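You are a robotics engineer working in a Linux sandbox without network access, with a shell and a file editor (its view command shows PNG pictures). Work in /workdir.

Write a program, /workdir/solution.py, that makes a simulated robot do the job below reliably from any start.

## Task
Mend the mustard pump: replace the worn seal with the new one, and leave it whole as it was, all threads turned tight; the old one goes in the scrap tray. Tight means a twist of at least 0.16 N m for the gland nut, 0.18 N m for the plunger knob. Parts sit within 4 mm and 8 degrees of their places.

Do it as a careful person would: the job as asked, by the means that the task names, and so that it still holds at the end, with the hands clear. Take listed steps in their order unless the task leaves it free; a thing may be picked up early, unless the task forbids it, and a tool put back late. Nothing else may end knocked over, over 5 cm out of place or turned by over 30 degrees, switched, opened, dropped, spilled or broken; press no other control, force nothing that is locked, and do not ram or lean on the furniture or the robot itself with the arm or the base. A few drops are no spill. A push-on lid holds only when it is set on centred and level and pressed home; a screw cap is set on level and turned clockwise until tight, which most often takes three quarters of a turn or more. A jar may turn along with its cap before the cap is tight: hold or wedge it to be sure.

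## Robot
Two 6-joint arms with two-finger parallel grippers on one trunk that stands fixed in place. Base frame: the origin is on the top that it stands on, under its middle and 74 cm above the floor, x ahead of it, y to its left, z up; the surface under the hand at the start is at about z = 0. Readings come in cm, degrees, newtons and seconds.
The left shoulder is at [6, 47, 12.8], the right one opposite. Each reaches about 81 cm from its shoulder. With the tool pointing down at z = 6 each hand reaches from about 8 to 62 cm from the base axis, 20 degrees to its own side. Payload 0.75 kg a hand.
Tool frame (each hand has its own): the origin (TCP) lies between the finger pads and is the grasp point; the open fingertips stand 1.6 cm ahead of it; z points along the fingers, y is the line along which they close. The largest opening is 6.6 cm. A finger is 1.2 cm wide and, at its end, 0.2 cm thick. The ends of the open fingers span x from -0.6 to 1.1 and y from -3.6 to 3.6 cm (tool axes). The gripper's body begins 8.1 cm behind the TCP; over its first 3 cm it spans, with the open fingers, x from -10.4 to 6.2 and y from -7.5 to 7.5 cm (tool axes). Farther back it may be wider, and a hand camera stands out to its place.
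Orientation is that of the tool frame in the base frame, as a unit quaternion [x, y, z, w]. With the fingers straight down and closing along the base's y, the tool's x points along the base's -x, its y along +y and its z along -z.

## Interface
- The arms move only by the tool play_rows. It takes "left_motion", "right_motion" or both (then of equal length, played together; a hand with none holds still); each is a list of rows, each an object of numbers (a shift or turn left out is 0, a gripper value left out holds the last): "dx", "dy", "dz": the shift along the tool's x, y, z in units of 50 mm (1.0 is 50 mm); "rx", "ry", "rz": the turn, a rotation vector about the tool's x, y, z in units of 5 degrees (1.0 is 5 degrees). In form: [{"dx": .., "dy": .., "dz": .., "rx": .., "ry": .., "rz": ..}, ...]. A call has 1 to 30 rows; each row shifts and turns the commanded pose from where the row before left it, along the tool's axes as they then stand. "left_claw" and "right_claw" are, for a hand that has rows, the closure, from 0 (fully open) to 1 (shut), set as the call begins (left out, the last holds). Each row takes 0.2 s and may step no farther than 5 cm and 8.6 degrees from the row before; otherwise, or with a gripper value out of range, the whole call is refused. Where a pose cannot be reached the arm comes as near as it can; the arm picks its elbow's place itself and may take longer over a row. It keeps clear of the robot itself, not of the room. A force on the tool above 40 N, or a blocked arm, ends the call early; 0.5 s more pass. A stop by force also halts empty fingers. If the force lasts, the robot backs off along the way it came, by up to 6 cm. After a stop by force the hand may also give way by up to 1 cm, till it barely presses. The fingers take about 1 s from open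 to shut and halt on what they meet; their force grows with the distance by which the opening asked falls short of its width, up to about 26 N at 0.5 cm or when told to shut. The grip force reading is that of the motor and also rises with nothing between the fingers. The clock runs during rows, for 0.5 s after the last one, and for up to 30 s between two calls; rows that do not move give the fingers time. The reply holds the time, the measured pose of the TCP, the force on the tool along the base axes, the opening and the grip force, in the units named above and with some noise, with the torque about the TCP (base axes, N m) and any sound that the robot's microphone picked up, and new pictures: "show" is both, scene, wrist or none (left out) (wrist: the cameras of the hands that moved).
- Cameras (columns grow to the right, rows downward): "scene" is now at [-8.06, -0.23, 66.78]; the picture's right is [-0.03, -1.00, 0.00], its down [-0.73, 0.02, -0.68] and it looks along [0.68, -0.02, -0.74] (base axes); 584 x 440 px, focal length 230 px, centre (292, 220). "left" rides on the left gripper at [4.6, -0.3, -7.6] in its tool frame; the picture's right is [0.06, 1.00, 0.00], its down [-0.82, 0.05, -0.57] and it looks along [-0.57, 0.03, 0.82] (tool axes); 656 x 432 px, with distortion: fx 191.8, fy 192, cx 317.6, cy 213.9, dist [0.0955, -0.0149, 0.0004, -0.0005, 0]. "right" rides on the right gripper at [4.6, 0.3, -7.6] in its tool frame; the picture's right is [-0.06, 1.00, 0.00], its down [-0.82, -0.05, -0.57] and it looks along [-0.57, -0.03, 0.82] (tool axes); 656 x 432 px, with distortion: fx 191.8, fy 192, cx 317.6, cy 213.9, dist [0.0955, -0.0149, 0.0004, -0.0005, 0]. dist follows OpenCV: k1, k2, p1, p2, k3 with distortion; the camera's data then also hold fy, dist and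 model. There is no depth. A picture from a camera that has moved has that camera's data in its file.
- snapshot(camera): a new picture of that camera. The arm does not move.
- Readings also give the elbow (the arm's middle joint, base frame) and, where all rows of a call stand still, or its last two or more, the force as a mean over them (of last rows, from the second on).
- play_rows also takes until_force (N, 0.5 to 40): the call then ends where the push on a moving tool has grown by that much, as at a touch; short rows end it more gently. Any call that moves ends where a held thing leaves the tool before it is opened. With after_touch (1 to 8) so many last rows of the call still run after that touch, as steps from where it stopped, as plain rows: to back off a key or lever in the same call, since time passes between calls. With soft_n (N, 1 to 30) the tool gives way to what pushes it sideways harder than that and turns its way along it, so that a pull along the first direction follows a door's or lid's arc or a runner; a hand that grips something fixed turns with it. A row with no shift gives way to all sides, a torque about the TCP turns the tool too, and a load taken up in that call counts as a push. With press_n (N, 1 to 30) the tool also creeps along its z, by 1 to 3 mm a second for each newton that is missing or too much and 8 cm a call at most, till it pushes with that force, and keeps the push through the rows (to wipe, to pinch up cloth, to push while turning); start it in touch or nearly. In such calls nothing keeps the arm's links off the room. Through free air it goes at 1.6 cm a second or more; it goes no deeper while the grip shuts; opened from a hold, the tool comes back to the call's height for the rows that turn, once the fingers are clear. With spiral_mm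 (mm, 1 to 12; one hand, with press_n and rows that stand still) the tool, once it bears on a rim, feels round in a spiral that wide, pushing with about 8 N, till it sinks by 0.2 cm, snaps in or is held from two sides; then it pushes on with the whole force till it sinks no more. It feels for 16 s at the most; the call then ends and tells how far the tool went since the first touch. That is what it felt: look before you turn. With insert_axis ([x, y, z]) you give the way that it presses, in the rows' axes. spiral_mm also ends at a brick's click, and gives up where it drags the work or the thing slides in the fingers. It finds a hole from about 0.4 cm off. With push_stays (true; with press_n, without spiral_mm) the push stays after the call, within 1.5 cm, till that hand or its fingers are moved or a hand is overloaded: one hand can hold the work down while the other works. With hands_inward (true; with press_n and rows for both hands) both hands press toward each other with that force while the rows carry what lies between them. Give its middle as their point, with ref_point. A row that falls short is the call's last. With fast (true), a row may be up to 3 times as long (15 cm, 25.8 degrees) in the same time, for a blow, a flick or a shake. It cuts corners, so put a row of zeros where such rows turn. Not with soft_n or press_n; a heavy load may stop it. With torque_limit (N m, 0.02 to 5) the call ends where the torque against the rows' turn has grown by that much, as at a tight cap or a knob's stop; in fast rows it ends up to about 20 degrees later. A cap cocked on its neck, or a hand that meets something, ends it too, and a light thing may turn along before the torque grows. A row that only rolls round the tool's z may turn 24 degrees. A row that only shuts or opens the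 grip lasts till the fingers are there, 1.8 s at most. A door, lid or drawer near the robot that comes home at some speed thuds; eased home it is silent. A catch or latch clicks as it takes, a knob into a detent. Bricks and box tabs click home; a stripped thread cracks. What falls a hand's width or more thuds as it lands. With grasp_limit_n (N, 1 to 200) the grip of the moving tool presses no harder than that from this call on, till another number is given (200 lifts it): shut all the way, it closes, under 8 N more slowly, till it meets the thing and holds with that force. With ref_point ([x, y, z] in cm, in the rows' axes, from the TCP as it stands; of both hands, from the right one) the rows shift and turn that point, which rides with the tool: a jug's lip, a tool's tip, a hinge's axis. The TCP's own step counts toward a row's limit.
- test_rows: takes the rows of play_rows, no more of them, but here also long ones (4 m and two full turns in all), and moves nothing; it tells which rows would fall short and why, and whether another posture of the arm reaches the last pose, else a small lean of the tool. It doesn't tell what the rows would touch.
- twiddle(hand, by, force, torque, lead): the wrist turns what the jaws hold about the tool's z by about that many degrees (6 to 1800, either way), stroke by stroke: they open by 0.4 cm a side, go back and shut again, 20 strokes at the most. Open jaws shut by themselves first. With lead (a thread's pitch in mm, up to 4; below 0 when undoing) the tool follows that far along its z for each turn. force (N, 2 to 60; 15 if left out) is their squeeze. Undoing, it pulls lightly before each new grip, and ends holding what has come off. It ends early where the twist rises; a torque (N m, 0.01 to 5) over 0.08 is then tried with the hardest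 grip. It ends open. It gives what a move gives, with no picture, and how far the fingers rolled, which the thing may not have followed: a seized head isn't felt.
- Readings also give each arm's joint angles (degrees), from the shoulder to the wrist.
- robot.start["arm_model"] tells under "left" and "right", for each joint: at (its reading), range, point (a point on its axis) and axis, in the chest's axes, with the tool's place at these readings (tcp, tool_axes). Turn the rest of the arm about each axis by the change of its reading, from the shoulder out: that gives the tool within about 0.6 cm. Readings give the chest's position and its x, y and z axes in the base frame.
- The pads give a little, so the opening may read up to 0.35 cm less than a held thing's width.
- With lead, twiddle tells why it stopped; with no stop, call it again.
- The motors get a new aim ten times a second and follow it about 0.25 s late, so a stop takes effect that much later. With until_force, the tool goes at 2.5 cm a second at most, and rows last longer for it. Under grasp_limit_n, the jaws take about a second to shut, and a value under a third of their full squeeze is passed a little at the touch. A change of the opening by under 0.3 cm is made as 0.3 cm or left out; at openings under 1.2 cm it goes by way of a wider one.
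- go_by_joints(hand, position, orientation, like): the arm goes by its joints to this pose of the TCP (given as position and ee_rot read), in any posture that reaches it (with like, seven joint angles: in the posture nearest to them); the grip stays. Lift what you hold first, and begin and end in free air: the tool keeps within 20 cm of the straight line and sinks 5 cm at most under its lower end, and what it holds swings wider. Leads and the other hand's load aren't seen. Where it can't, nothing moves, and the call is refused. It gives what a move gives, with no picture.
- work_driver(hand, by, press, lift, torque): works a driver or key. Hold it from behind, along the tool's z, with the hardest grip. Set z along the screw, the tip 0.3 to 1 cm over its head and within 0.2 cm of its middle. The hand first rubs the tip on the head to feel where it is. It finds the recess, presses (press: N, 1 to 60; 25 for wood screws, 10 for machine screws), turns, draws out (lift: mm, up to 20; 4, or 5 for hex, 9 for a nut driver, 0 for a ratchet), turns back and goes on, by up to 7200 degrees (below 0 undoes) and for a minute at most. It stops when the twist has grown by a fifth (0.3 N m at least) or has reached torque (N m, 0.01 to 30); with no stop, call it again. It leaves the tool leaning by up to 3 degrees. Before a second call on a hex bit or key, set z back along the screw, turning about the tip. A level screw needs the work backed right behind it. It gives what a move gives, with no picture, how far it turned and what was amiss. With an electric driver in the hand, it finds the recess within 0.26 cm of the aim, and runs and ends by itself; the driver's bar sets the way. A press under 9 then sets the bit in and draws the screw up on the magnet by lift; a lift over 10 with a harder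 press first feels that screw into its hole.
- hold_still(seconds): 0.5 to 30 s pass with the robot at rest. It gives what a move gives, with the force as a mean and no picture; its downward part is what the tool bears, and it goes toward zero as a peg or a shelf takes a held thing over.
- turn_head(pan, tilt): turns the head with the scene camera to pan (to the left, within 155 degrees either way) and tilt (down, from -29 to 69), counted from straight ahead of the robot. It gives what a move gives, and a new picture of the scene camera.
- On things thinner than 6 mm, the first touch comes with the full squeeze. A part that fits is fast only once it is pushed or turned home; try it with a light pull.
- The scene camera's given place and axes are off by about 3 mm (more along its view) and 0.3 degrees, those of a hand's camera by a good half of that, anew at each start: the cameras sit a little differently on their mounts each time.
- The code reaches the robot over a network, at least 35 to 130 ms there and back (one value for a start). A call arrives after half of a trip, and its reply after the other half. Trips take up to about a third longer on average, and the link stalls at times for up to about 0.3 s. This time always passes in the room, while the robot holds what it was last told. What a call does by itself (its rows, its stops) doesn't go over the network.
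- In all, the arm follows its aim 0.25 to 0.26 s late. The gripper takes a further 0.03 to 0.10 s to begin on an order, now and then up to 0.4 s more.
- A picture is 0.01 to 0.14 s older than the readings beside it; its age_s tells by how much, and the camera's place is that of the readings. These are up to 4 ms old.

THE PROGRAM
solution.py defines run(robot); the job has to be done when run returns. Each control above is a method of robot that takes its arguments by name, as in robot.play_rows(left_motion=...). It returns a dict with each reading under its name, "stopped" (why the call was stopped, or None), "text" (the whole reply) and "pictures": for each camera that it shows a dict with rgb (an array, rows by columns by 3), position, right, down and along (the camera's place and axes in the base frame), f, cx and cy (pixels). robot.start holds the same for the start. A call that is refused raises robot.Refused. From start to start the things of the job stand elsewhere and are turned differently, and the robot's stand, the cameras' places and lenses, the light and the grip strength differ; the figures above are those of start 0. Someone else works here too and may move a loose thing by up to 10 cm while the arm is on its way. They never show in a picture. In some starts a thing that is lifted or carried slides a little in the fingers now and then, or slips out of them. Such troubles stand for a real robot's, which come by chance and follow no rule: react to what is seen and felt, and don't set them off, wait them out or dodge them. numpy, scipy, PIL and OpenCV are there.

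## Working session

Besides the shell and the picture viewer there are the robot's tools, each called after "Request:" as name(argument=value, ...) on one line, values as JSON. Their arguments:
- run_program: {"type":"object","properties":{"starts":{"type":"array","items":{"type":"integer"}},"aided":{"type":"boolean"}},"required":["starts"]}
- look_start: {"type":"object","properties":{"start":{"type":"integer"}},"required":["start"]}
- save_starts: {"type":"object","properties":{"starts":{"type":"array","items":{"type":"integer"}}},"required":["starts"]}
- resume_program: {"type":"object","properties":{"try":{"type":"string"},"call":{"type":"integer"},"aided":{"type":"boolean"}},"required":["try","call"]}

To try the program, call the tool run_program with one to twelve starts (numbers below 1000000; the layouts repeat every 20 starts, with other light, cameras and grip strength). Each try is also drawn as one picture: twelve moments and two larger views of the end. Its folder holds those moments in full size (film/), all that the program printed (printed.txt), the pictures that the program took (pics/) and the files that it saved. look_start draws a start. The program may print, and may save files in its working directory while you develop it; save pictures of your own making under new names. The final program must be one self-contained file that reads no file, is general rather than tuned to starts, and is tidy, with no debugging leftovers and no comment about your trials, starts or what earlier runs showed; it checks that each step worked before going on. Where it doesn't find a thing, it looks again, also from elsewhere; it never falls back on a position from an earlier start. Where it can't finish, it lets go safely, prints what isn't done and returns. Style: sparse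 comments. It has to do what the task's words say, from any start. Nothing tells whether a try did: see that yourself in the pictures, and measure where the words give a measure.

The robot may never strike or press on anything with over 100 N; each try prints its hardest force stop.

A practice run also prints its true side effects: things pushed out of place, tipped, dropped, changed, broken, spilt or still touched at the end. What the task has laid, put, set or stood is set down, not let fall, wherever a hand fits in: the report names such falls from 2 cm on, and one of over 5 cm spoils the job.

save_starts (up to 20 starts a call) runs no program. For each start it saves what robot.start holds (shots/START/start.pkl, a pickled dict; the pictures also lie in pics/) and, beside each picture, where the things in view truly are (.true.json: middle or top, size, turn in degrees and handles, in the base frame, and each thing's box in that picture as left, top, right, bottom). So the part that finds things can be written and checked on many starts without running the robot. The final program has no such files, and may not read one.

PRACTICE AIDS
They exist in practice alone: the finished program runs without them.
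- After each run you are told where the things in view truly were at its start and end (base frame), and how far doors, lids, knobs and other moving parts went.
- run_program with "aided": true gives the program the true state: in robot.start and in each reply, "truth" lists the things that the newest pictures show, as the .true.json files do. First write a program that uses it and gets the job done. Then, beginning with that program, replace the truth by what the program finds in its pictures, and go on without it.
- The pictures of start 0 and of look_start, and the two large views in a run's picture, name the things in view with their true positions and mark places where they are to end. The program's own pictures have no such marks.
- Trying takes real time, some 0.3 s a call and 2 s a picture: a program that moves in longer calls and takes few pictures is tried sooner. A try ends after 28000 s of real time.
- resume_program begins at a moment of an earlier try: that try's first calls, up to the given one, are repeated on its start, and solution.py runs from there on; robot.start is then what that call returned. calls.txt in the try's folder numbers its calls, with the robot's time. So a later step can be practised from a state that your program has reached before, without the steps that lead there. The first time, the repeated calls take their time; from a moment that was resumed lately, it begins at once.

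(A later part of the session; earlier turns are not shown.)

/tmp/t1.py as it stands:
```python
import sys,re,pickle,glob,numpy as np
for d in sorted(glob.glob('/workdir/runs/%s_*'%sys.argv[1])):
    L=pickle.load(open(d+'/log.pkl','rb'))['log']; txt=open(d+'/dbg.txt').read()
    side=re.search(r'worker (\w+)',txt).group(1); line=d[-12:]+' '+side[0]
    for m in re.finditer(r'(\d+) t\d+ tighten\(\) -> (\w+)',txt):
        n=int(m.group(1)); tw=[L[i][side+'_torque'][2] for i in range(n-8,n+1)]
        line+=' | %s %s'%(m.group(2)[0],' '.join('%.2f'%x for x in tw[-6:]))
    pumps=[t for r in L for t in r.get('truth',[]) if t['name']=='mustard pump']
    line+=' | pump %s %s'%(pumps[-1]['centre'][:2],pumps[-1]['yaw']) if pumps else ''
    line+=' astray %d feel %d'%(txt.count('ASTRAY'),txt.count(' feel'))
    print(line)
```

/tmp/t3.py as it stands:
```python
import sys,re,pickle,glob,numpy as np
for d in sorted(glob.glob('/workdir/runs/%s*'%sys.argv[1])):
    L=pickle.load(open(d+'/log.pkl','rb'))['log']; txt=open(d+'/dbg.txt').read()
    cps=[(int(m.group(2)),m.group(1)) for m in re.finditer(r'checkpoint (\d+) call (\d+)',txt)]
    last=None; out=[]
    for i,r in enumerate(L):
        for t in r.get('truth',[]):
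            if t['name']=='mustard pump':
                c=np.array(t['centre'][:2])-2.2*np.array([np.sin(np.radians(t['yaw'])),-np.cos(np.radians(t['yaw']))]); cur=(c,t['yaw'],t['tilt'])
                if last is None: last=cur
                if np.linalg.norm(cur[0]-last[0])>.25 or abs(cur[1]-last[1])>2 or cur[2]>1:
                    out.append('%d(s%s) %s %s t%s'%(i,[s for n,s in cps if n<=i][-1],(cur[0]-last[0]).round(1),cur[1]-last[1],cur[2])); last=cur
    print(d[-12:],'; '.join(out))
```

Request:
run_program(starts=[140,142,143,144,145,146,147,149,150,153,156,158], aided=true)

```text
start 140: the program ran to its end; ended at 1470 s after 717 calls; force stops 0; side effects: none; picture: runs/041_start140/film.png
truly, at the start (base frame, cm): new seal middle [36.1, -32.2, 0.5], turned -52.0 degrees; return spring middle [29.5, -3.0, 17.3], turned -90.0 degrees; gland nut middle [29.5, -3.0, 13.4], turned -90.0 degrees; plunger knob middle [29.5, -3.0, 20.4], turned -90.0 degrees; scrap tray top [26.5, 25.0, 0.4], turned -90.0 degrees; mustard pump middle [27.3, -3.0, 10.4], turned -90.0 degrees; peg board middle [26.5, -27.0, 0.8], turned -90.0 degrees; scrap tray middle [26.5, 25.0, 1.3], turned -90.0 degrees; leaflet middle [60.4, -23.6, 13.3], turned -98.0 degrees
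truly, at the end (base frame, cm): return spring middle [29.8, -3.6, 17.3], turned -36.0 degrees; gland nut middle [29.8, -3.4, 13.4], turned -46.0 degrees; plunger knob middle [29.8, -3.4, 20.4], turned -124.0 degrees; worn seal middle [27.5, 25.3, 0.9], turned 42.0 degrees; scrap tray top [26.5, 25.0, 0.4], turned -90.0 degrees; peg board middle [26.5, -27.0, 0.8], turned -90.0 degrees; scrap tray middle [26.5, 25.0, 1.3], turned -90.0 degrees
DROP gland nut [29.38 -3.3  19.73]
Trouble: the gland nut slipped from the fingers
Trouble: the gland nut is back on the pump
DROP worn seal [16.52  5.01  5.01]
Trouble: the worn seal slipped from the fingers
DROP new seal [ 36.21 -32.2    3.75]
Trouble: the new seal slipped from the fingers
Trouble: the plunger knob is not seen on the pump
Trouble: the plunger knob is back on the pump
Trouble: the plunger knob is not seen on the pump
Trouble: the plunger knob is back on the pump
Trouble: the plunger knob is not seen on the pump
Trouble: the plunger knob is back on the pump
DONE
calls 718 time 1470.3

start 142: the program ran to its end; ended at 994 s after 499 calls; force stops 0; side effects: none; picture: runs/041_start142/film.png
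truly, at the start (base frame, cm): new seal middle [34.2, -11.4, 0.5], turned 93.0 degrees; return spring middle [29.5, 2.0, 17.3], turned -90.0 degrees; gland nut middle [29.5, 2.0, 13.4], turned -90.0 degrees; plunger knob middle [29.5, 2.0, 20.4], turned -90.0 degrees; scrap tray top [26.5, 30.0, 0.4], turned -90.0 degrees; mustard pump middle [27.3, 2.0, 10.4], turned -90.0 degrees; scrap tray middle [26.5, 30.0, 1.3], turned -90.0 degrees; peg board middle [26.5, -22.0, 0.8], turned -90.0 degrees; leaflet middle [63.1, -29.5, 13.3], turned -85.0 degrees
truly, at the end (base frame, cm): return spring middle [29.4, 2.2, 17.3], turned -29.0 degrees; gland nut middle [29.5, 2.1, 13.4], turned -123.0 degrees; plunger knob middle [29.5, 2.1, 20.4], turned -104.0 degrees; worn seal middle [26.8, 30.4, 0.9], turned -27.0 degrees; scrap tray top [26.5, 30.0, 0.4], turned -90.0 degrees; scrap tray middle [26.5, 30.0, 1.3], turned -90.0 degrees; peg board middle [26.5, -22.0, 0.8], turned -90.0 degrees
DONE
calls 500 time 994.3

start 143: the program ran to its end; ended at 1318 s after 604 calls; force stops 1, the hardest at 45 N; side effects: none; picture: runs/041_start143/film.png
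truly, at the start (base frame, cm): new seal middle [38.2, -7.8, 0.5], turned 36.0 degrees; return spring middle [24.5, -8.0, 17.3], turned -90.0 degrees; gland nut middle [24.5, -8.0, 13.4], turned -90.0 degrees; plunger knob middle [24.5, -8.0, 20.4], turned -90.0 degrees; scrap tray top [21.5, 20.0, 0.4], turned -90.0 degrees; mustard pump middle [22.3, -8.0, 10.4], turned -90.0 degrees; peg board middle [21.5, -32.0, 0.8], turned -90.0 degrees; leaflet middle [52.4, -36.6, 13.3], turned -104.0 degrees; scrap tray middle [21.5, 20.0, 1.3], turned -90.0 degrees
truly, at the end (base frame, cm): return spring middle [24.4, -8.0, 17.3], turned -28.0 degrees; gland nut middle [24.6, -8.0, 13.4], turned -55.0 degrees; plunger knob middle [24.6, -8.0, 20.4], turned -105.0 degrees; worn seal middle [21.5, 19.8, 0.9], turned -31.0 degrees; scrap tray top [21.5, 20.0, 0.4], turned -90.0 degrees; peg board middle [21.5, -32.0, 0.8], turned -90.0 degrees; leaflet middle [52.4, -36.6, 13.3], turned -104.0 degrees; scrap tray middle [21.5, 20.0, 1.3], turned -90.0 degrees
DROP bush [ 31.77 -32.4    3.14]
Trouble: the bush slipped from the fingers
Trouble: the right arm was stopped: stopped in row 5 (right hand): the force on the tool passed its limit at 45 N (the readings are from after the stop); the commanded pose is now the measured one
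Trouble: the fingers closed to 0.0 cm, which is not the bush
Trouble: the fingers closed to 0.0 cm, which is not the bush
DROP worn seal [18.64  4.86  3.66]
Trouble: the worn seal slipped from the fingers
Trouble: the plunger knob does not go over the rod
DONE
calls 605 time 1318.2

start 144: the program ran to its end; ended at 1252 s after 592 calls; force stops 0; side effects: none; picture: runs/041_start144/film.png
truly, at the start (base frame, cm): new seal middle [17.8, -15.2, 0.5], turned -150.0 degrees; return spring middle [29.5, 2.0, 17.3], turned -90.0 degrees; gland nut middle [29.5, 2.0, 13.4], turned -90.0 degrees; plunger knob middle [29.5, 2.0, 20.4], turned -90.0 degrees; scrap tray top [26.5, 30.0, 0.4], turned -90.0 degrees; mustard pump middle [27.3, 2.0, 10.4], turned -90.0 degrees; scrap tray middle [26.5, 30.0, 1.3], turned -90.0 degrees; peg board middle [26.5, -22.0, 0.8], turned -90.0 degrees; leaflet middle [46.3, -34.8, 13.3], turned -78.0 degrees
truly, at the end (base frame, cm): return spring middle [29.8, 2.1, 17.3], turned -41.0 degrees; gland nut middle [29.7, 2.3, 13.4], turned -84.0 degrees; plunger knob middle [29.7, 2.3, 20.4], turned -79.0 degrees; worn seal middle [26.7, 29.7, 0.9], turned -29.0 degrees; scrap tray top [26.5, 30.0, 0.4], turned -90.0 degrees; leaflet middle [46.3, -34.8, 13.3], turned -78.0 degrees; scrap tray middle [26.5, 30.0, 1.3], turned -90.0 degrees; peg board middle [26.5, -22.0, 0.8], turned -90.0 degrees
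DROP spring [34.46 17.49  3.93]
Trouble: the spring slipped from the fingers
DROP new seal [26.85  5.93 24.64]
Trouble: the new seal slipped from the fingers
DROP bush [39.03 23.39  5.06]
Trouble: the bush slipped from the fingers
Trouble: the fingers closed to 0.0 cm, which is not the bush
DONE
calls 593 time 1252.0

start 145: the program ran to its end; ended at 1266 s after 607 calls; force stops 0; side effects: none; picture: runs/041_start145/film.png
truly, at the start (base frame, cm): new seal middle [20.4, -27.3, 1.3], turned -35.0 degrees; return spring middle [29.5, -8.0, 17.3], turned -90.0 degrees; gland nut middle [29.5, -8.0, 13.4], turned -90.0 degrees; plunger knob middle [29.5, -8.0, 20.4], turned -90.0 degrees; scrap tray top [26.5, 20.0, 0.4], turned -90.0 degrees; mustard pump middle [27.3, -8.0, 10.4], turned -90.0 degrees; leaflet middle [45.0, -39.1, 13.3], turned -88.0 degrees; peg board middle [22.6, -30.3, 0.8], turned -80.0 degrees; scrap tray middle [26.5, 20.0, 1.3], turned -90.0 degrees
truly, at the end (base frame, cm): return spring middle [29.4, -8.3, 17.3], turned -1.0 degrees; gland nut middle [29.5, -8.1, 13.4], turned -78.0 degrees; plunger knob middle [29.5, -8.1, 20.4], turned -163.0 degrees; worn seal middle [26.1, 20.8, 0.9], turned 34.0 degrees; scrap tray top [26.5, 20.0, 0.4], turned -90.0 degrees; leaflet middle [45.0, -39.1, 13.3], turned -88.0 degrees; peg board middle [22.6, -29.7, 0.8], turned -80.0 degrees; scrap tray middle [26.5, 20.0, 1.3], turned -90.0 degrees
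DROP bush [27.18 -8.13 23.86]
Trouble: the bush slipped from the fingers
DROP new seal [ 20.64 -27.52   9.47]
Trouble: the new seal slipped from the fingers
DROP plunger knob [ 18.32 -16.14  10.49]
Trouble: the plunger knob slipped from the fingers
DONE
calls 608 time 1266.2

start 146: the program ran to its end; ended at 1079 s after 535 calls; force stops 0; side effects: none; picture: runs/041_start146/film.png
truly, at the start (base frame, cm): new seal middle [34.7, -3.4, 0.5], turned -117.0 degrees; return spring middle [24.5, 2.0, 17.3], turned -90.0 degrees; gland nut middle [24.5, 2.0, 13.4], turned -90.0 degrees; plunger knob middle [24.5, 2.0, 20.4], turned -90.0 degrees; scrap tray top [21.5, 30.0, 0.4], turned -90.0 degrees; mustard pump middle [22.3, 2.0, 10.4], turned -90.0 degrees; leaflet middle [52.2, -29.9, 13.3], turned -105.0 degrees; scrap tray middle [21.5, 30.0, 1.3], turned -90.0 degrees; peg board middle [21.5, -22.0, 0.8], turned -90.0 degrees
truly, at the end (base frame, cm): return spring middle [24.2, 2.1, 17.3], turned -54.0 degrees; gland nut middle [24.3, 2.1, 13.4], turned -47.0 degrees; plunger knob middle [24.3, 2.1, 20.4], turned -43.0 degrees; worn seal middle [21.2, 29.9, 0.9], turned -16.0 degrees; scrap tray top [21.6, 30.0, 0.4], turned -90.0 degrees; scrap tray middle [21.6, 30.0, 1.3], turned -90.0 degrees; leaflet middle [52.2, -29.9, 13.3], turned -105.0 degrees; peg board middle [21.5, -22.0, 0.8], turned -90.0 degrees
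DROP spring [31.86 17.23  5.67]
Trouble: the spring does not go over the rod
DONE
calls 536 time 1078.7

start 147: the program ran to its end; ended at 1101 s after 538 calls; force stops 0; side effects: none; picture: runs/041_start147/film.png
truly, at the start (base frame, cm): new seal middle [22.8, -29.5, 0.5], turned 41.0 degrees; return spring middle [29.5, 2.0, 17.3], turned -90.0 degrees; gland nut middle [29.5, 2.0, 13.4], turned -90.0 degrees; plunger knob middle [29.5, 2.0, 20.4], turned -90.0 degrees; scrap tray top [26.5, 30.0, 0.4], turned -90.0 degrees; mustard pump middle [27.3, 2.0, 10.4], turned -90.0 degrees; peg board middle [26.5, -22.0, 0.8], turned -90.0 degrees; scrap tray middle [26.5, 30.0, 1.3], turned -90.0 degrees
truly, at the end (base frame, cm): return spring middle [29.4, 2.1, 17.3], turned -34.0 degrees; gland nut middle [29.5, 2.0, 13.4], turned -85.0 degrees; plunger knob middle [29.5, 2.0, 20.4], turned -116.0 degrees; worn seal middle [27.0, 29.4, 0.9], turned -23.0 degrees; scrap tray top [26.5, 30.0, 0.4], turned -90.0 degrees; scrap tray middle [26.5, 30.0, 1.3], turned -90.0 degrees; peg board middle [26.5, -22.0, 0.8], turned -90.0 degrees
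DROP spring [37.41 17.43 21.5 ]
Trouble: the spring slipped from the fingers
DROP bush [29.4   2.5  21.37]
Trouble: the bush slipped from the fingers
Trouble: the bush is back on the pump
DROP new seal [16.45 -6.09  3.45]
Trouble: the new seal slipped from the fingers
DONE
calls 539 time 1100.6

start 149: the program ran to its end; ended at 1008 s after 517 calls; force stops 0; side effects: none; picture: runs/041_start149/film.png
truly, at the start (base frame, cm): new seal middle [42.6, -33.5, 0.5], turned 122.0 degrees; return spring middle [29.5, -8.0, 17.3], turned -90.0 degrees; gland nut middle [29.5, -8.0, 13.4], turned -90.0 degrees; plunger knob middle [29.5, -8.0, 20.4], turned -90.0 degrees; scrap tray top [26.5, 20.0, 0.4], turned -90.0 degrees; mustard pump middle [27.3, -8.0, 10.4], turned -90.0 degrees; peg board middle [26.5, -32.0, 0.8], turned -90.0 degrees; scrap tray middle [26.5, 20.0, 1.3], turned -90.0 degrees; leaflet middle [62.4, -36.9, 13.3], turned -83.0 degrees
truly, at the end (base frame, cm): return spring middle [29.6, -8.1, 17.3], turned -31.0 degrees; gland nut middle [29.5, -8.0, 13.4], turned -61.0 degrees; plunger knob middle [29.5, -8.0, 20.4], turned -94.0 degrees; worn seal middle [26.8, 20.4, 0.9], turned -92.0 degrees; scrap tray top [26.5, 20.0, 0.4], turned -90.0 degrees; peg board middle [26.5, -32.0, 0.8], turned -90.0 degrees; scrap tray middle [26.5, 20.0, 1.3], turned -90.0 degrees; leaflet middle [62.4, -36.9, 13.3], turned -83.0 degrees
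DROP spring [ 34.91 -23.85   3.86]
DROP new seal [ 39.18 -29.97   9.05]
Trouble: the new seal slipped from the fingers
DONE
calls 518 time 1008.1

start 150: the program ran to its end; ended at 1101 s after 552 calls; force stops 0; side effects: none; picture: runs/041_start150/film.png
truly, at the start (base frame, cm): new seal middle [12.6, -23.9, 0.9], turned 111.0 degrees; return spring middle [29.5, -3.0, 17.3], turned -90.0 degrees; gland nut middle [29.5, -3.0, 13.4], turned -90.0 degrees; plunger knob middle [29.5, -3.0, 20.4], turned -90.0 degrees; scrap tray top [26.5, 25.0, 0.4], turned -90.0 degrees; mustard pump middle [27.3, -3.0, 10.4], turned -90.0 degrees; scrap tray middle [26.5, 25.0, 1.3], turned -90.0 degrees; peg board middle [17.1, -23.2, 0.8], turned -79.0 degrees; leaflet middle [46.8, -42.7, 13.3], turned -106.0 degrees
truly, at the end (base frame, cm): return spring middle [28.1, -3.3, 17.3], turned -39.0 degrees; gland nut middle [28.0, -3.3, 13.4], turned -132.0 degrees; plunger knob middle [28.0, -3.3, 20.4], turned -103.0 degrees; worn seal middle [25.9, 25.4, 0.9], turned 28.0 degrees; scrap tray top [26.5, 25.0, 0.4], turned -90.0 degrees; leaflet middle [46.8, -42.7, 13.3], turned -106.0 degrees; scrap tray middle [26.5, 25.0, 1.3], turned -90.0 degrees; peg board middle [17.1, -23.2, 0.8], turned -79.0 degrees
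DROP plunger knob [ 26.95 -12.57  25.33]
Trouble: the plunger knob slipped from the fingers
DROP worn seal [28.87 -3.42 24.38]
Trouble: the worn seal slipped from the fingers
Trouble: the worn seal is back on the pump
DONE
calls 553 time 1101.2

start 153: the program ran to its end; ended at 1054 s after 536 calls; force stops 0; side effects: none; picture: runs/041_start153/film.png
truly, at the start (base frame, cm): new seal middle [6.2, -23.8, 0.5], turned -179.0 degrees; return spring middle [24.5, -8.0, 17.3], turned -90.0 degrees; gland nut middle [24.5, -8.0, 13.4], turned -90.0 degrees; plunger knob middle [24.5, -8.0, 20.4], turned -90.0 degrees; scrap tray top [21.5, 20.0, 0.4], turned -90.0 degrees; mustard pump middle [22.3, -8.0, 10.4], turned -90.0 degrees; peg board middle [21.5, -32.0, 0.8], turned -90.0 degrees; leaflet middle [43.1, -46.5, 13.3], turned -110.0 degrees; scrap tray middle [21.5, 20.0, 1.3], turned -90.0 degrees
truly, at the end (base frame, cm): return spring middle [24.7, -8.0, 17.3], turned -21.0 degrees; gland nut middle [24.5, -8.0, 13.4], turned -55.0 degrees; plunger knob middle [24.5, -8.0, 20.4], turned 180.0 degrees; worn seal middle [21.8, 19.6, 0.9], turned 29.0 degrees; scrap tray top [21.5, 20.0, 0.4], turned -90.0 degrees; leaflet middle [43.1, -46.5, 13.3], turned -110.0 degrees; peg board middle [21.5, -32.0, 0.8], turned -90.0 degrees; scrap tray middle [21.5, 20.0, 1.3], turned -90.0 degrees
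DROP spring [ 28.81 -23.8    3.74]
DROP plunger knob [ 19.48 -13.28  20.25]
Trouble: the plunger knob slipped from the fingers
DONE
calls 537 time 1053.8

start 156: the program ran to its end; ended at 997 s after 498 calls; force stops 0; side effects: none; picture: runs/041_start156/film.png
truly, at the start (base frame, cm): new seal middle [31.0, -16.7, 0.5], turned -56.0 degrees; return spring middle [24.5, 2.0, 17.3], turned -90.0 degrees; gland nut middle [24.5, 2.0, 13.4], turned -90.0 degrees; plunger knob middle [24.5, 2.0, 20.4], turned -90.0 degrees; scrap tray top [21.5, 30.0, 0.4], turned -90.0 degrees; mustard pump middle [22.3, 2.0, 10.4], turned -90.0 degrees; scrap tray middle [21.5, 30.0, 1.3], turned -90.0 degrees; leaflet middle [54.9, -29.2, 13.3], turned -100.0 degrees; peg board middle [21.5, -22.0, 0.8], turned -90.0 degrees
truly, at the end (base frame, cm): return spring middle [24.7, 2.0, 17.3], turned -81.0 degrees; gland nut middle [24.5, 2.0, 13.4], turned -53.0 degrees; plunger knob middle [24.5, 2.0, 20.4], turned -92.0 degrees; worn seal middle [22.4, 29.9, 0.9], turned -22.0 degrees; scrap tray top [21.5, 30.0, 0.4], turned -90.0 degrees; scrap tray middle [21.5, 30.0, 1.3], turned -90.0 degrees; peg board middle [21.5, -22.0, 0.8], turned -90.0 degrees; leaflet middle [54.9, -29.2, 13.3], turned -100.0 degrees
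DROP bush [ 8.89 17.06 25.26]
Trouble: the bush slipped from the fingers
DROP new seal [14.66 -9.01  7.03]
Trouble: the new seal slipped from the fingers
DONE
calls 499 time 997.2

start 158: the program ran to its end; ended at 1102 s after 574 calls; force stops 0; side effects: none; picture: runs/041_start158/film.png
truly, at the start (base frame, cm): new seal middle [21.3, -18.8, 0.5], turned -44.0 degrees; return spring middle [24.5, -8.0, 17.3], turned -90.0 degrees; gland nut middle [24.5, -8.0, 13.4], turned -90.0 degrees; plunger knob middle [24.5, -8.0, 20.4], turned -90.0 degrees; scrap tray top [21.5, 20.0, 0.4], turned -90.0 degrees; mustard pump middle [22.3, -8.0, 10.4], turned -90.0 degrees; peg board middle [21.5, -32.0, 0.8], turned -90.0 degrees; leaflet middle [56.0, -31.5, 13.3], turned -76.0 degrees; scrap tray middle [21.5, 20.0, 1.3], turned -90.0 degrees
truly, at the end (base frame, cm): return spring middle [24.7, -8.0, 17.3], turned -116.0 degrees; gland nut middle [24.5, -8.0, 13.4], turned -89.0 degrees; plunger knob middle [24.5, -8.0, 20.4], turned -114.0 degrees; worn seal middle [21.5, 20.5, 0.9], turned 39.0 degrees; scrap tray top [21.5, 20.0, 0.4], turned -90.0 degrees; peg board middle [21.5, -32.0, 0.8], turned -90.0 degrees; leaflet middle [56.0, -31.5, 13.3], turned -76.0 degrees; scrap tray middle [21.5, 20.0, 1.3], turned -90.0 degrees
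DROP spring [24.36 -8.1  18.61]
Trouble: the right hand did not get where it was sent
DROP gland nut [  1.35 -20.6    4.08]
Trouble: the right hand did not get where it was sent
DONE
calls 575 time 1101.5
```

```bash
cd /workdir; grep -n -B14 -A3 "not seen on the pump" runs/041_start140/dbg.txt | cut -c1-250 | head -90
```

```text
372-   490 t961 close_on([ 17.8  -14.55   0.92], [0. 0. 1.], 20) ->  [held [ 0.39 -0.    0.84] -0] T[17.9, -14.4, 1.1]/0/-65.0 p [ 17.53 -14.83   1.76] r -148 w 4.03 Fz 4.8 Tz -0.01
373- > put_on (plunger knob)
374-  493 t966 see_load(view493) -> 1.00 [held [0.51 0.01 0.63] 0] T[26.0, -5.3, 23.4]/0/-59.0
375-  493 t966 see_pump(view493) -> Fit([29.57 -3.21 -0.06] tilt [-0.22  0.15] lv [10.4 11.5] share [0.9 1. ]) [held [0.51 0.01 0.63] 0] T[26.0, -5.3, 23.4]/0/-59.0
376-  501 touch to [29.15 -3.51 21.49] err [ 0.   -0.06  0.78] Fz 7.1
377-   ! 502 play_rows None the right tool went since the first touch: [-0.01, 0.17, -0.05]
378-  502 t994 feel() ->  [held [0.51 0.01 0.63] 0] T[29.6, -2.8, 21.2]/0/-63.0 p [29.18 -3.35 21.86] r -160 w 3.95 Fz 3.3 Tz 0.04
379- 504 t996 open(5.43) ->  p [28.72 -2.91 21.3 ] r -160 w 5.49 Fz 3.4 Tz -0.02
380- > screw_on (plunger knob)
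381-   505 t997 see_pump(view505) -> Fit([29.53 -3.19  0.03] tilt [0.05 0.08] lv [10.4  11.5  20.03] share [0.95 0.9  0.93]) [lv 20.05] T[29.5, -3.0, 21.1]/0/-64.0
382-   511 t1006 close_on([29.55 -3.15 21.  ], [0. 0. 1.], 17) ->  [held [-0.01  0.    0.87] -0] T[29.1, -3.2, 21.2]/30/-67.0 p [29.53 -3.11 21.88] r -161 w 4.17 Fz 6.8 Tz -0.01
383-   ! 513 play_rows stopped in row 3 (right hand): the torque grew by the amount asked; the commanded pose is now the measured one stopped in row 3 (right hand): the torque grew by the amount asked; the commanded pose is now the measured one
384-  513 t1008 stroke(1, 17) -> reply [held [-0.01  0.    0.87] -0] T[29.2, -3.1, 21.3]/30/-72.0 p [29.55 -3.13 21.91] r -156 w 4.17 Fz -0.9 Tz 0.01
385-  514 t1009 open(5.43) ->  p [29.54 -3.19 21.91] r -156 w 5.46 Fz -7.9 Tz 0.02
386:   !! see_pump: the plunger knob is not seen on the pump
387:  !! tighten: the plunger knob is not seen on the pump
388: !! screw_on: the plunger knob is not seen on the pump
389:!! install: the plunger knob is not seen on the pump
390-> recover ()
391- > survey ()
392-> install (plunger knob)
--
400-    524 t1039 on_rod() -> True [at None [0. 0. 1.]] T[29.2, -3.2, 21.3]/29/-72.0
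401-   !! find: the plunger knob is back on the pump
402-  !! pick: the plunger knob is back on the pump
403- !! fetch: the plunger knob is back on the pump
404-!! install: the plunger knob is back on the pump
405-> recover ()
406- > survey ()
407-> install (plunger knob)
408- 529 t1052 open(5.43) ->  p [ 25.66 -47.26  33.17] r -1 w 5.46 Fz -4.9 Tz 0.03
409- > screw_on (plunger knob)
410-   532 t1062 see_pump(view532) -> Fit([29.58 -3.47  0.02] tilt [-0.08  0.31] lv [10.4  11.5  20.26] share [0.97 0.85 0.42]) [lv 20.28] T[29.2, -3.2, 21.3]/29/-72.0
411-   535 t1067 close_on([29.55 -3.35 21.23], [0. 0. 1.], 17) ->  [held [-0.01  0.    0.9 ] -0] T[29.2, -3.3, 21.3]/26/-73.0 p [29.52 -3.31 22.14] r -160 w 4.2 Fz 7.6 Tz -0.01
412-  537 t1076 stroke(1, 17) -> reply [held [-0.01  0.    0.9 ] -0] T[29.3, -3.5, 21.4]/24/-32.0 p [29.43 -3.36 22.27] r 160 w 4.2 Fz 3.6 Tz -0.02
413-  538 t1077 open(5.43) ->  p [29.42 -3.44 22.3 ] r 160 w 5.42 Fz -7.7 Tz -0.01
414:   !! see_pump: the plunger knob is not seen on the pump
415:  !! stroke: the plunger knob is not seen on the pump
416: !! screw_on: the plunger knob is not seen on the pump
417:!! install: the plunger knob is not seen on the pump
418-> recover ()
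419- > survey ()
420-> install (plunger knob)
--
429-   !! find: the plunger knob is back on the pump
430-  !! pick: the plunger knob is back on the pump
431- !! fetch: the plunger knob is back on the pump
432-!! install: the plunger knob is back on the pump
433-> recover ()
434- > survey ()
435-> install (plunger knob)
436- 554 t1125 open(5.43) ->  p [ 25.6  -47.23  33.45] r -1 w 5.42 Fz -4.6 Tz 0.04
437- > screw_on (plunger knob)
438-   557 t1136 see_pump(view557) -> Fit([29.61 -3.4   0.02] tilt [-0.13 -0.03] lv [10.4 11.5 20.1] share [0.97 0.7  0.45]) [lv 20.12] T[29.3, -3.5, 21.2]/28/-32.0
439-   560 t1140 close_on([29.56 -3.41 21.07], [0. 0. 1.], 17) ->  [held [ 0.13 -0.    0.92] -0] T[29.3, -3.5, 21.2]/27/-33.0 p [29.48 -3.5  21.99] r -159 w 4.03 Fz 3.1 Tz 0.03
440-   ! 562 play_rows stopped in row 3 (right hand): the torque grew by the amount asked; the commanded pose is now the measured one stopped in row 3 (right hand): the torque grew by the amount asked; the commanded pose is now the measured one
441-  562 t1143 stroke(1, 17) -> reply [held [ 0.13 -0.    0.92] -0] T[29.3, -3.5, 21.3]/26/-40.0 p [29.49 -3.52 22.  ] r -152 w 4.03 Fz -2.4 Tz -0.01
442-  563 t1144 open(5.43) ->  p [29.46 -3.56 22.05] r -152 w 5.42 Fz -7.4 Tz 0.01
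443:   !! see_pump: the plunger knob is not seen on the pump
444:  !! tighten: the plunger knob is not seen on the pump
445: !! screw_on: the plunger knob is not seen on the pump
446:!! install: the plunger knob is not seen on the pump
447-> recover ()
448- > survey ()
449-> install (plunger knob)
```

```bash
cd /workdir && python3 /tmp/t1.py 041; python3 /tmp/t3.py 041
```

```text
041_start140 r | T -0.03 -0.23 0.23 0.31 0.36 0.01 | F 0.09 0.08 0.06 0.08 0.03 0.01 | T 0.24 0.29 0.31 0.35 0.31 -0.01 | pump [27.5, -3.2] -95.0 astray 1 feel 2
041_start142 l | T -0.02 -0.27 0.22 0.36 0.36 0.00 | T 0.26 0.30 0.32 0.34 0.37 0.05 | pump [27.3, 2.1] -90.0 astray 2 feel 1
041_start143 r | T 0.20 0.22 0.30 0.32 0.35 0.01 | T 0.30 0.31 0.32 0.34 0.35 0.01 | pump [22.3, -8.0] -90.0 astray 2 feel 3
041_start144 l | T -0.02 -0.33 0.14 0.34 0.37 0.03 | T 0.26 0.29 0.28 0.33 0.37 0.02 | pump [27.5, 2.2] -87.0 astray 3 feel 2
041_start145 r | T 0.27 0.30 0.28 0.34 0.79 0.01 | T 0.26 0.25 0.25 0.28 0.35 -0.01 | pump [27.3, -8.0] -92.0 astray 1 feel 2
041_start146 l | T -0.28 0.13 0.29 0.32 0.46 0.03 | T 0.28 0.27 0.29 0.34 0.34 0.01 | pump [22.0, 2.2] -92.0 astray 2 feel 2
041_start147 l | T 0.02 -0.04 0.00 0.41 0.36 -0.02 | T 0.27 0.26 0.30 0.32 0.37 0.00 | pump [27.2, 2.0] -90.0 astray 2 feel 3
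041_start149 r | T -0.11 0.22 0.27 0.34 0.34 -0.01 | T 0.27 0.32 0.32 0.33 0.32 -0.01 | pump [27.3, -8.0] -90.0 astray 0 feel 1
041_start150 r | T 0.03 -0.30 0.12 0.30 0.39 0.01 | T 0.28 0.28 0.32 0.32 0.39 -0.01 | pump [27.2, -1.3] -158.0 astray 0 feel 2
041_start153 r | T 0.02 0.03 0.00 0.30 0.44 0.02 | T 0.28 0.31 0.33 0.35 0.37 -0.02 | pump [22.3, -8.0] -90.0 astray 1 feel 0
041_start156 l | T -0.22 0.14 0.32 0.32 0.38 0.04 | T 0.30 0.31 0.29 0.33 0.34 0.01 | pump [22.3, 2.0] -90.0 astray 1 feel 1
041_start158 r | T 0.03 0.03 -0.15 0.32 0.79 0.03 | T 0.28 0.32 0.31 0.35 0.37 0.02 | pump [22.3, -8.0] -90.0 astray 4 feel 0
041_start140 513(s10) [ 0.1 -0.3] -2.0 t0; 676(s10) [ 0.1 -0.2] -3.0 t0
041_start142 
041_start143 
041_start144 158(s3) [0.2 0.2] 3.0 t0
041_start145 
041_start146 512(s10) [-0.3  0.1] -2.0 t0
041_start147 
041_start149 
041_start150 471(s10) [ 0.2 -0.7] -2.0 t2; 472(s10) [ 0.9 -0.5] 2.0 t6; 473(s10) [ 0.2 -0.3] 0.0 t7; 474(s10) [-0.2  0.2] -1.0 t8; 475(s10) [0.1 0.1] 1.0 t8; 476(s10) [-1.4  1.6] 242.0 t3; 477(s10) [0.5 0. ] 0.0 t2; 478(s10) [-1.7 -0.6] -309.0 t0
041_start153 
041_start156 
041_start158 
```

```bash
cd /workdir && awk '/==== +fitting the plunger knob/{f=1} f' runs/041_start150/dbg.txt | cut -c1-250 | head -50; cat /tmp/t4.py; python3 /tmp/t4.py 041_start150 455 482 knob
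```

```text
====  fitting the plunger knob
> install (plunger knob)
 > fetch (right, plunger knob)
  > pick (right, plunger knob)
   > find (right, plunger knob)
     451 t878 open(5.63) ->  p [25.58 -6.5  25.46] r -160 w 5.58 Fz -2.0 Tz 0.02
      453 t881 spot_part(view453, [ 25.44 -19.32   0.9 ], 14) -> ([ 25.58 -19.39   0.95]) [at [ 25.44 -19.32   0.9 ] [0. 0. 1.]] T[26.3, -19.0, 1.1]/0/-29.0
     453 t881 examine(view453) -> True s1.90 [at [ 25.42 -19.45   0.96] [0. 0. 1.]] T[26.3, -19.0, 1.1]/0/-29.0
    453 t881 hover() -> [  55.64    9.83  120.95    0.04   46.4  -160.26] [at [ 25.42 -19.45   0.96] [0. 0. 1.]] T[26.3, -19.0, 1.1]/0/-29.0
   456 touch to [ 25.16 -19.63   1.93] err [-0.1  -0.06 -0.1 ] Fz 5.4
   457 t888 close_on([ 25.42 -19.45   0.96], [0. 0. 1.], 20) ->  [held [ 0.44 -0.    0.79] -0] T[26.3, -19.1, 1.1]/0/-30.0 p [ 25.1  -19.75   1.75] r -160 w 4.08 Fz 4.9 Tz 0.03
 > put_on (plunger knob)
  460 t893 see_load(view460) -> 1.00 [held [0.51 0.   0.63] 0] T[26.2, -5.8, 23.3]/0/-21.0
  460 t893 see_pump(view460) -> Fit([28.8  -3.43 -0.1 ] tilt [-0.07  0.14] lv [10.4 11.5] share [0.94 1.  ]) [held [0.51 0.   0.63] 0] T[26.2, -5.8, 23.3]/0/-21.0
  465 touch to [28.43 -3.76 21.45] err [-0.02 -0.03  0.89] Fz 11.7
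   ! 466 play_rows None the right tool went since the first touch: [-0.03, 0.01, -0.56]
  466 t915 feel() ->  [held [0.51 0.   0.63] 0] T[29.5, -3.0, 21.1]/0/-31.0 p [28.41 -3.73 21.76] r -158 w 3.97 Fz 16.3 Tz 0.04
 468 t917 open(5.43) ->  p [27.81 -3.33 21.01] r -158 w 5.52 Fz 3.5 Tz -0.02
 > screw_on (plunger knob)
   469 t918 see_pump(view469) -> Fit([28.84 -3.38 -0.06] tilt [0.   0.05] lv [10.4  11.5  20.04] share [0.97 0.9  0.87]) [lv 19.98] T[29.5, -3.0, 21.1]/0/-32.0
   474 t925 close_on([28.84 -3.36 20.93], [0. 0. 1.], 17) ->  [held [-0.04 -0.    0.83] 0] T[29.8, -2.9, 21.7]/9/-30.0 p [29.   -3.49 21.75] r -159 w 3.98 Fz 1.0 Tz 0.01
  476 t937 stroke(1, 17) -> reply [held [-0.04 -0.    0.83] 0] T[28.7, -2.5, 21.3]/3/10.0 p [28.08 -3.1  21.21] r 161 w 3.94 Fz -7.4 Tz 0.08
  477 t938 open(5.43) ->  p [28.02 -3.07 21.08] r 161 w 5.45 Fz -12.1 Tz 0.08
   479 t942 see_pump(view479) -> Fit([27.4  -3.61 -0.01] tilt [-0.21 -0.01] lv [10.4  11.5  19.99] share [0.93 0.38 0.83]) [lv 19.98] T[28.0, -3.3, 21.1]/0/-62.0
   483 t948 close_on([27.32 -3.62 20.93], [0. 0. 1.], 17) ->  [held [ 0.04 -0.    0.86] -0] T[28.0, -3.3, 21.1]/0/-60.0 p [27.3  -3.64 21.79] r -159 w 3.99 Fz 0.1 Tz -0.01
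  485 t956 stroke(1, 17) -> reply [held [ 0.04 -0.    0.86] -0] T[28.0, -3.3, 21.0]/0/-20.0 p [27.41 -3.74 21.67] r 161 w 3.99 Fz 6.9 Tz 0.07
  486 t956 open(5.43) ->  p [27.4  -3.66 21.64] r 161 w 5.39 Fz 5.7 Tz 0.02
   488 t961 see_pump(view488) -> Fit([27.39 -3.67 -0.02] tilt [-0.04 -0.05] lv [10.4  11.5  19.92] share [0.95 0.73 0.85]) [lv 19.90] T[28.0, -3.3, 21.0]/0/-20.0
   493 t968 close_on([27.38 -3.69 20.85], [0. 0. 1.], 17) ->  [held [-0.07  0.    0.8 ] 0] T[28.0, -3.3, 21.0]/0/-20.0 p [27.42 -3.63 21.65] r -159 w 4.11 Fz 1.6 Tz 0.03
  495 t977 stroke(1, 17) -> reply [held [-0.07  0.    0.8 ] 0] T[28.0, -3.3, 20.9]/0/21.0 p [27.38 -3.62 21.52] r 160 w 4.11 Fz 5.3 Tz 0.03
  496 t978 open(5.43) ->  p [27.42 -3.6  21.39] r 160 w 5.41 Fz 1.7 Tz 0.01
   498 t982 see_pump(view498) -> Fit([27.42 -3.67 -0.02] tilt [-0.05 -0.03] lv [10.4  11.5  19.82] share [0.93 0.62 0.83]) [lv 19.80] T[28.0, -3.3, 20.9]/0/21.0
   501 t986 close_on([27.4  -3.68 20.75], [0. 0. 1.], 17) ->  [held [0.06 0.   1.05] 0] T[28.0, -3.3, 20.9]/0/22.0 p [27.34 -3.71 21.8 ] r -159 w 4.09 Fz 7.9 Tz 0.04
  503 t998 stroke(1, 17) -> reply [held [0.06 0.   1.05] 0] T[28.0, -3.3, 20.8]/0/64.0 p [27.4  -3.73 21.66] r 160 w 4.04 Fz -3.5 Tz 0.06
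  504 t999 open(5.43) ->  p [27.38 -3.76 21.67] r 161 w 5.45 Fz -2.3 Tz 0.0
   506 t1003 see_pump(view506) -> Fit([27.37 -3.67 -0.03] tilt [-0.   -0.03] lv [10.4 11.5 19.7] share [0.88 0.73 0.82]) [lv 19.67] T[28.0, -3.3, 20.8]/0/64.0
   507 t1005 close_on([27.37 -3.68 20.62], [0. 0. 1.], 17) ->  [held [0.09 0.   1.03] 0] T[28.0, -3.3, 20.8]/0/64.0 p [27.3  -3.75 21.65] r -160 w 4.03 Fz -1.0 Tz 0.01
  509 t1013 stroke(1, 17) -> reply [held [0.09 0.   1.03] 0] T[28.0, -3.3, 20.7]/0/103.0 p [27.36 -3.78 21.58] r 160 w 4.0 Fz 0.3 Tz 0.03
  510 t1014 open(5.43) ->  p [27.34 -3.8  21.58] r 160 w 5.4 Fz -1.2 Tz 0.04
   512 t1018 see_pump(view512) -> Fit([27.4  -3.7  -0.03] tilt [-0.07  0.01] lv [10.4  11.5  19.58] share [0.89 0.73 0.81]) [lv 19.55] T[28.0, -3.3, 20.7]/0/103.0
   516 t1024 close_on([27.38 -3.69 20.5 ], [0. 0. 1.], 17) ->  [held [-0.07  0.    0.87] 0] T[28.0, -3.3, 20.7]/0/103.0 p [27.41 -3.64 21.36] r -160 w 4.11 Fz 5.2 Tz -0.03
  518 t1033 stroke(1, 17) -> reply [held [-0.07  0.    0.87] 0] T[28.0, -3.3, 20.6]/0/143.0 p [27.4  -3.63 21.26] r 159 w 4.11 Fz 0.7 Tz 0.07
  519 t1034 open(5.43) ->  p [27.41 -3.63 21.26] r 159 w 5.41 Fz -3.0 Tz 0.02
   521 t1038 see_pump(view521) -> Fit([27.4  -3.69 -0.02] tilt [-0.04 -0.04] lv [10.4  11.5  19.48] share [0.86 0.79 0.83]) [lv 19.45] T[28.0, -3.3, 20.6]/0/143.0
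   522 t1039 close_on([27.39 -3.7  20.4 ], [0. 0. 1.], 17) ->  [held [-0.06 -0.    0.75] 0] T[28.0, -3.3, 20.6]/0/143.0 p [27.42 -3.66 21.15] r -160 w 4.05 Fz -2.9 Tz -0.01
  524 t1048 stroke(1, 17) -> reply [held [-0.06 -0.    0.75] 0] T[28.0, -3.3, 20.5]/0/-174.0 p [27.4  -3.65 21.05] r 160 w 4.01 Fz 0.7 Tz 0.1
  525 t1049 open(5.43) ->  p [27.4  -3.65 21.05] r 160 w 5.42 Fz -1.6 Tz 0.02
   527 t1053 see_pump(view527) -> Fit([27.4  -3.7  -0.05] tilt [-0.01 -0.01] lv [10.4  11.5  19.38] share [0.86 0.75 0.83]) [lv 19.32] T[28.0, -3.3, 20.5]/0/-174.0
   528 t1055 close_on([27.39 -3.7  20.27], [0. 0. 1.], 17) ->  [held [0.02 0.   0.78] 0] T[28.0, -3.3, 20.5]/0/-174.0 p [27.37 -3.71 21.05] r -160 w 4.05 Fz 5.6 Tz -0.02
   ! 530 play_rows stopped in row 26 (right hand): the torque grew by the amount asked; the commanded pose is now the measured one stopped in row 26 (right hand): the torque grew by the amount asked; the commanded pose is now the measured one
import sys,re,pickle,glob,numpy as np
np.set_printoptions(precision=1,suppress=True,linewidth=200)
d='/workdir/runs/'+sys.argv[1]; a,b=int(sys.argv[2]),int(sys.argv[3])
L=pickle.load(open(d+'/log.pkl','rb'))['log']; txt=open(d+'/dbg.txt').read(); side=re.search(r'worker (\w+)',txt).group(1)
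for l in txt.split('\n'):
    m=re.match(r'\s*(?:! )?(\d+) ',l)
    if m and a<=int(m.group(1))<=b: print(l[:210])
for i in range(a,b+1):
    r=L[i]; T={t['name'].split()[-1]:t for t in r.get('truth',[]) if 'centre' in t}
    print(i,r['time_s'],np.array(r[side+'_position']),'roll %.0f'%r[side+'_joint angles'][6],'w',r[side+'_grip_width'],'F',np.array(r[side+'_force']),'T',r[side+'_torque'][2],[(k,T[k]['centre'],T[k]['yaw'],T[k]['tilt']) for k in ('pump',sys.argv[4]) if k in T], r['stopped'])
   456 touch to [ 25.16 -19.63   1.93] err [-0.1  -0.06 -0.1 ] Fz 5.4
   457 t888 close_on([ 25.42 -19.45   0.96], [0. 0. 1.], 20) ->  [held [ 0.44 -0.    0.79] -0] T[26.3, -19.1, 1.1]/0/-30.0 p [ 25.1  -19.75   1.75] r -160 w 4.08 Fz 4.9 Tz 0.03
  460 t893 see_load(view460) -> 1.00 [held [0.51 0.   0.63] 0] T[26.2, -5.8, 23.3]/0/-21.0
  460 t893 see_pump(view460) -> Fit([28.8  -3.43 -0.1 ] tilt [-0.07  0.14] lv [10.4 11.5] share [0.94 1.  ]) [held [0.51 0.   0.63] 0] T[26.2, -5.8, 23.3]/0/-21.0
  465 touch to [28.43 -3.76 21.45] err [-0.02 -0.03  0.89] Fz 11.7
   ! 466 play_rows None the right tool went since the first touch: [-0.03, 0.01, -0.56]
  466 t915 feel() ->  [held [0.51 0.   0.63] 0] T[29.5, -3.0, 21.1]/0/-31.0 p [28.41 -3.73 21.76] r -158 w 3.97 Fz 16.3 Tz 0.04
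 468 t917 open(5.43) ->  p [27.81 -3.33 21.01] r -158 w 5.52 Fz 3.5 Tz -0.02
   469 t918 see_pump(view469) -> Fit([28.84 -3.38 -0.06] tilt [0.   0.05] lv [10.4  11.5  20.04] share [0.97 0.9  0.87]) [lv 19.98] T[29.5, -3.0, 21.1]/0/-32.0
   474 t925 close_on([28.84 -3.36 20.93], [0. 0. 1.], 17) ->  [held [-0.04 -0.    0.83] 0] T[29.8, -2.9, 21.7]/9/-30.0 p [29.   -3.49 21.75] r -159 w 3.98 Fz 1.0 Tz 0.01
  476 t937 stroke(1, 17) -> reply [held [-0.04 -0.    0.83] 0] T[28.7, -2.5, 21.3]/3/10.0 p [28.08 -3.1  21.21] r 161 w 3.94 Fz -7.4 Tz 0.08
  477 t938 open(5.43) ->  p [28.02 -3.07 21.08] r 161 w 5.45 Fz -12.1 Tz 0.08
   479 t942 see_pump(view479) -> Fit([27.4  -3.61 -0.01] tilt [-0.21 -0.01] lv [10.4  11.5  19.99] share [0.93 0.38 0.83]) [lv 19.98] T[28.0, -3.3, 21.1]/0/-62.0
455 885.5 [ 25.7 -18.4   2.4] roll -160 w 5.58 F [0.7 1.3 4.1] T 0.07 [('pump', [27.3, -3.0, 10.4], -90.0, 0), ('knob', [26.3, -19.0, 1.1], -29.0, 0)] None
456 886.6 [ 25.5 -18.4   1.7] roll -160 w 5.58 F [1.1 1.8 5.4] T -0.05 [('pump', [27.3, -3.0, 10.4], -90.0, 0), ('knob', [26.3, -19.0, 1.1], -29.0, 0)] None
457 888.0 [ 25.5 -18.5   1.6] roll -160 w 4.08 F [ 0.  -0.8  4.9] T 0.03 [('pump', [27.3, -3.0, 10.4], -90.0, 0), ('knob', [26.3, -19.1, 1.1], -30.0, 0)] None
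458 889.1 [ 25.6 -18.3   5.8] roll -161 w 4.08 F [ 0.3  1.2 -8.5] T 0.03 [('pump', [27.3, -3.0, 10.4], -90.0, 0), ('knob', [26.4, -18.9, 5.3], -29.0, 1)] None
459 891.9 [25.2 -5.1 23.8] roll -160 w 4.08 F [ -5.7 -12.3  -6.9] T 0.0 [('pump', [27.3, -3.0, 10.4], -90.0, 0), ('knob', [26.2, -5.8, 23.3], -21.0, 0)] None
460 892.6 [25.2 -5.  23.8] roll -160 w 4.08 F [ -6.5 -13.4  -8.2] T 0.01 [('pump', [27.3, -3.0, 10.4], -90.0, 0), ('knob', [26.2, -5.8, 23.3], -21.0, 0)] None
461 893.8 [28.2 -2.3 23.4] roll -161 w 4.06 F [ -7.4 -16.6  -9.1] T 0.02 [('pump', [27.3, -3.0, 10.4], -90.0, 0), ('knob', [29.1, -3.0, 22.9], -23.0, 0)] None
462 894.6 [28.3 -2.2 23.4] roll -161 w 4.03 F [ -7.1 -14.9  -7.7] T -0.01 [('pump', [27.3, -3.0, 10.4], -90.0, 0), ('knob', [29.2, -2.9, 22.9], -23.0, 0)] None
463 895.9 [28.2 -2.2 22.7] roll -162 w 4.03 F [11.7 21.3  7.5] T -0.02 [('pump', [27.3, -3.0, 10.4], -90.0, 0), ('knob', [29.2, -2.9, 22.2], -23.0, 0)] None
464 897.3 [28.5 -2.4 22.6] roll -162 w 4.03 F [10.1 20.3  8.1] T -0.02 [('pump', [27.3, -3.0, 10.4], -90.0, 0), ('knob', [29.5, -3.1, 22.1], -23.0, 1)] None
465 898.4 [28.5 -2.4 22.1] roll -161 w 4.03 F [ 9.3 17.2 11.7] T 0.02 [('pump', [27.3, -3.0, 10.4], -90.0, 0), ('knob', [29.4, -3.1, 21.6], -24.0, 2)] None
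466 915.2 [28.5 -2.3 21.6] roll -158 w 3.97 F [ 5.6 -1.5 16.3] T 0.04 [('pump', [27.2, -3.0, 10.4], -90.0, 0), ('knob', [29.5, -3.0, 21.1], -31.0, 0)] None
467 916.1 [28.5 -2.3 21.6] roll -158 w 3.97 F [ 4.9 -0.7 16. ] T 0.0 [('pump', [27.2, -3.0, 10.4], -90.0, 0), ('knob', [29.5, -3.0, 21.1], -31.0, 0)] None
468 917.1 [27.9 -1.9 20.8] roll -158 w 5.52 F [ 0.5 -5.3  3.5] T -0.02 [('pump', [27.2, -3.0, 10.4], -90.0, 0), ('knob', [29.5, -3.0, 21.1], -32.0, 0)] None
469 917.8 [27.8 -1.9 20.7] roll -158 w 5.52 F [-1.  -7.7  0. ] T -0.02 [('pump', [27.2, -3.0, 10.4], -90.0, 0), ('knob', [29.5, -3.0, 21.1], -32.0, 0)] None
470 919.6 [28.1 -1.5 20. ] roll -160 w 5.53 F [11.8 17.8  7.6] T 0.0 [('pump', [27.2, -3.0, 10.4], -90.0, 0), ('knob', [29.5, -3.0, 21.1], -29.0, 0)] None
471 921.0 [28.4 -1.9 20.8] roll -159 w 5.51 F [ 9.4 14.1  0.3] T -0.04 [('pump', [27.5, -3.6, 10.5], -92.0, 2), ('knob', [29.7, -3.3, 21.3], -31.0, 2)] None
472 922.3 [28.8 -1.9 21.3] roll -160 w 5.53 F [13.5 20.4  2.9] T 0.02 [('pump', [28.4, -4.2, 10.8], -90.0, 6), ('knob', [30.0, -3.2, 21.6], -30.0, 6)] None
473 923.7 [29.  -2.  21.4] roll -159 w 5.52 F [13.5 21.   3.7] T 0.02 [('pump', [28.6, -4.5, 10.8], -90.0, 7), ('knob', [30.2, -3.4, 21.6], -30.0, 7)] None
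474 925.2 [29.1 -2.1 21.5] roll -159 w 3.98 F [7.7 7.4 1. ] T 0.01 [('pump', [28.4, -4.3, 10.9], -91.0, 8), ('knob', [29.8, -2.9, 21.7], -30.0, 9)] None
475 926.2 [29.2 -2.1 21.5] roll -159 w 3.98 F [12.2 17.   8. ] T 0.01 [('pump', [28.5, -4.2, 10.9], -90.0, 8), ('knob', [29.9, -2.9, 21.7], -30.0, 8)] None
476 936.8 [28.1 -1.7 21. ] roll 161 w 3.94 F [-4.1 -6.6 -7.4] T 0.08 [('pump', [30.3, -0.7, 10.7], 152.0, 3), ('knob', [28.7, -2.5, 21.3], 10.0, 3)] None
477 937.8 [28.1 -1.7 20.8] roll 161 w 5.45 F [ -1.4  -0.9 -12.1] T 0.08 [('pump', [30.8, -0.7, 10.6], 152.0, 2), ('knob', [29.4, -2.5, 21.2], 9.0, 2)] None
478 941.1 [28.3 -1.7 21.2] roll -160 w 5.45 F [ 2.2  5.  -2.1] T -0.01 [('pump', [27.2, -1.2, 10.4], -157.0, 0), ('knob', [28.0, -3.3, 21.1], -62.0, 0)] None
479 941.8 [28.3 -1.7 21.3] roll -160 w 5.45 F [ 3.4  6.2 -0.8] T -0.02 [('pump', [27.2, -1.2, 10.4], -157.0, 0), ('knob', [28.0, -3.3, 21.1], -62.0, 0)] None
480 943.6 [26.8 -1.9 22.5] roll -159 w 5.45 F [ 7.7 17.3  6.8] T 0.02 [('pump', [27.2, -1.2, 10.4], -157.0, 0), ('knob', [28.0, -3.3, 21.1], -61.0, 0)] None
481 945.0 [27.2 -2.2 21.6] roll -159 w 5.45 F [ 8.9 19.5  6.8] T -0.01 [('pump', [27.2, -1.2, 10.4], -157.0, 0), ('knob', [28.0, -3.3, 21.1], -61.0, 0)] None
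482 946.3 [27.3 -2.2 21.5] roll -159 w 5.45 F [ 8.  20.   6.3] T -0.01 [('pump', [27.2, -1.2, 10.4], -157.0, 0), ('knob', [28.0, -3.3, 21.1], -61.0, 0)] None
```

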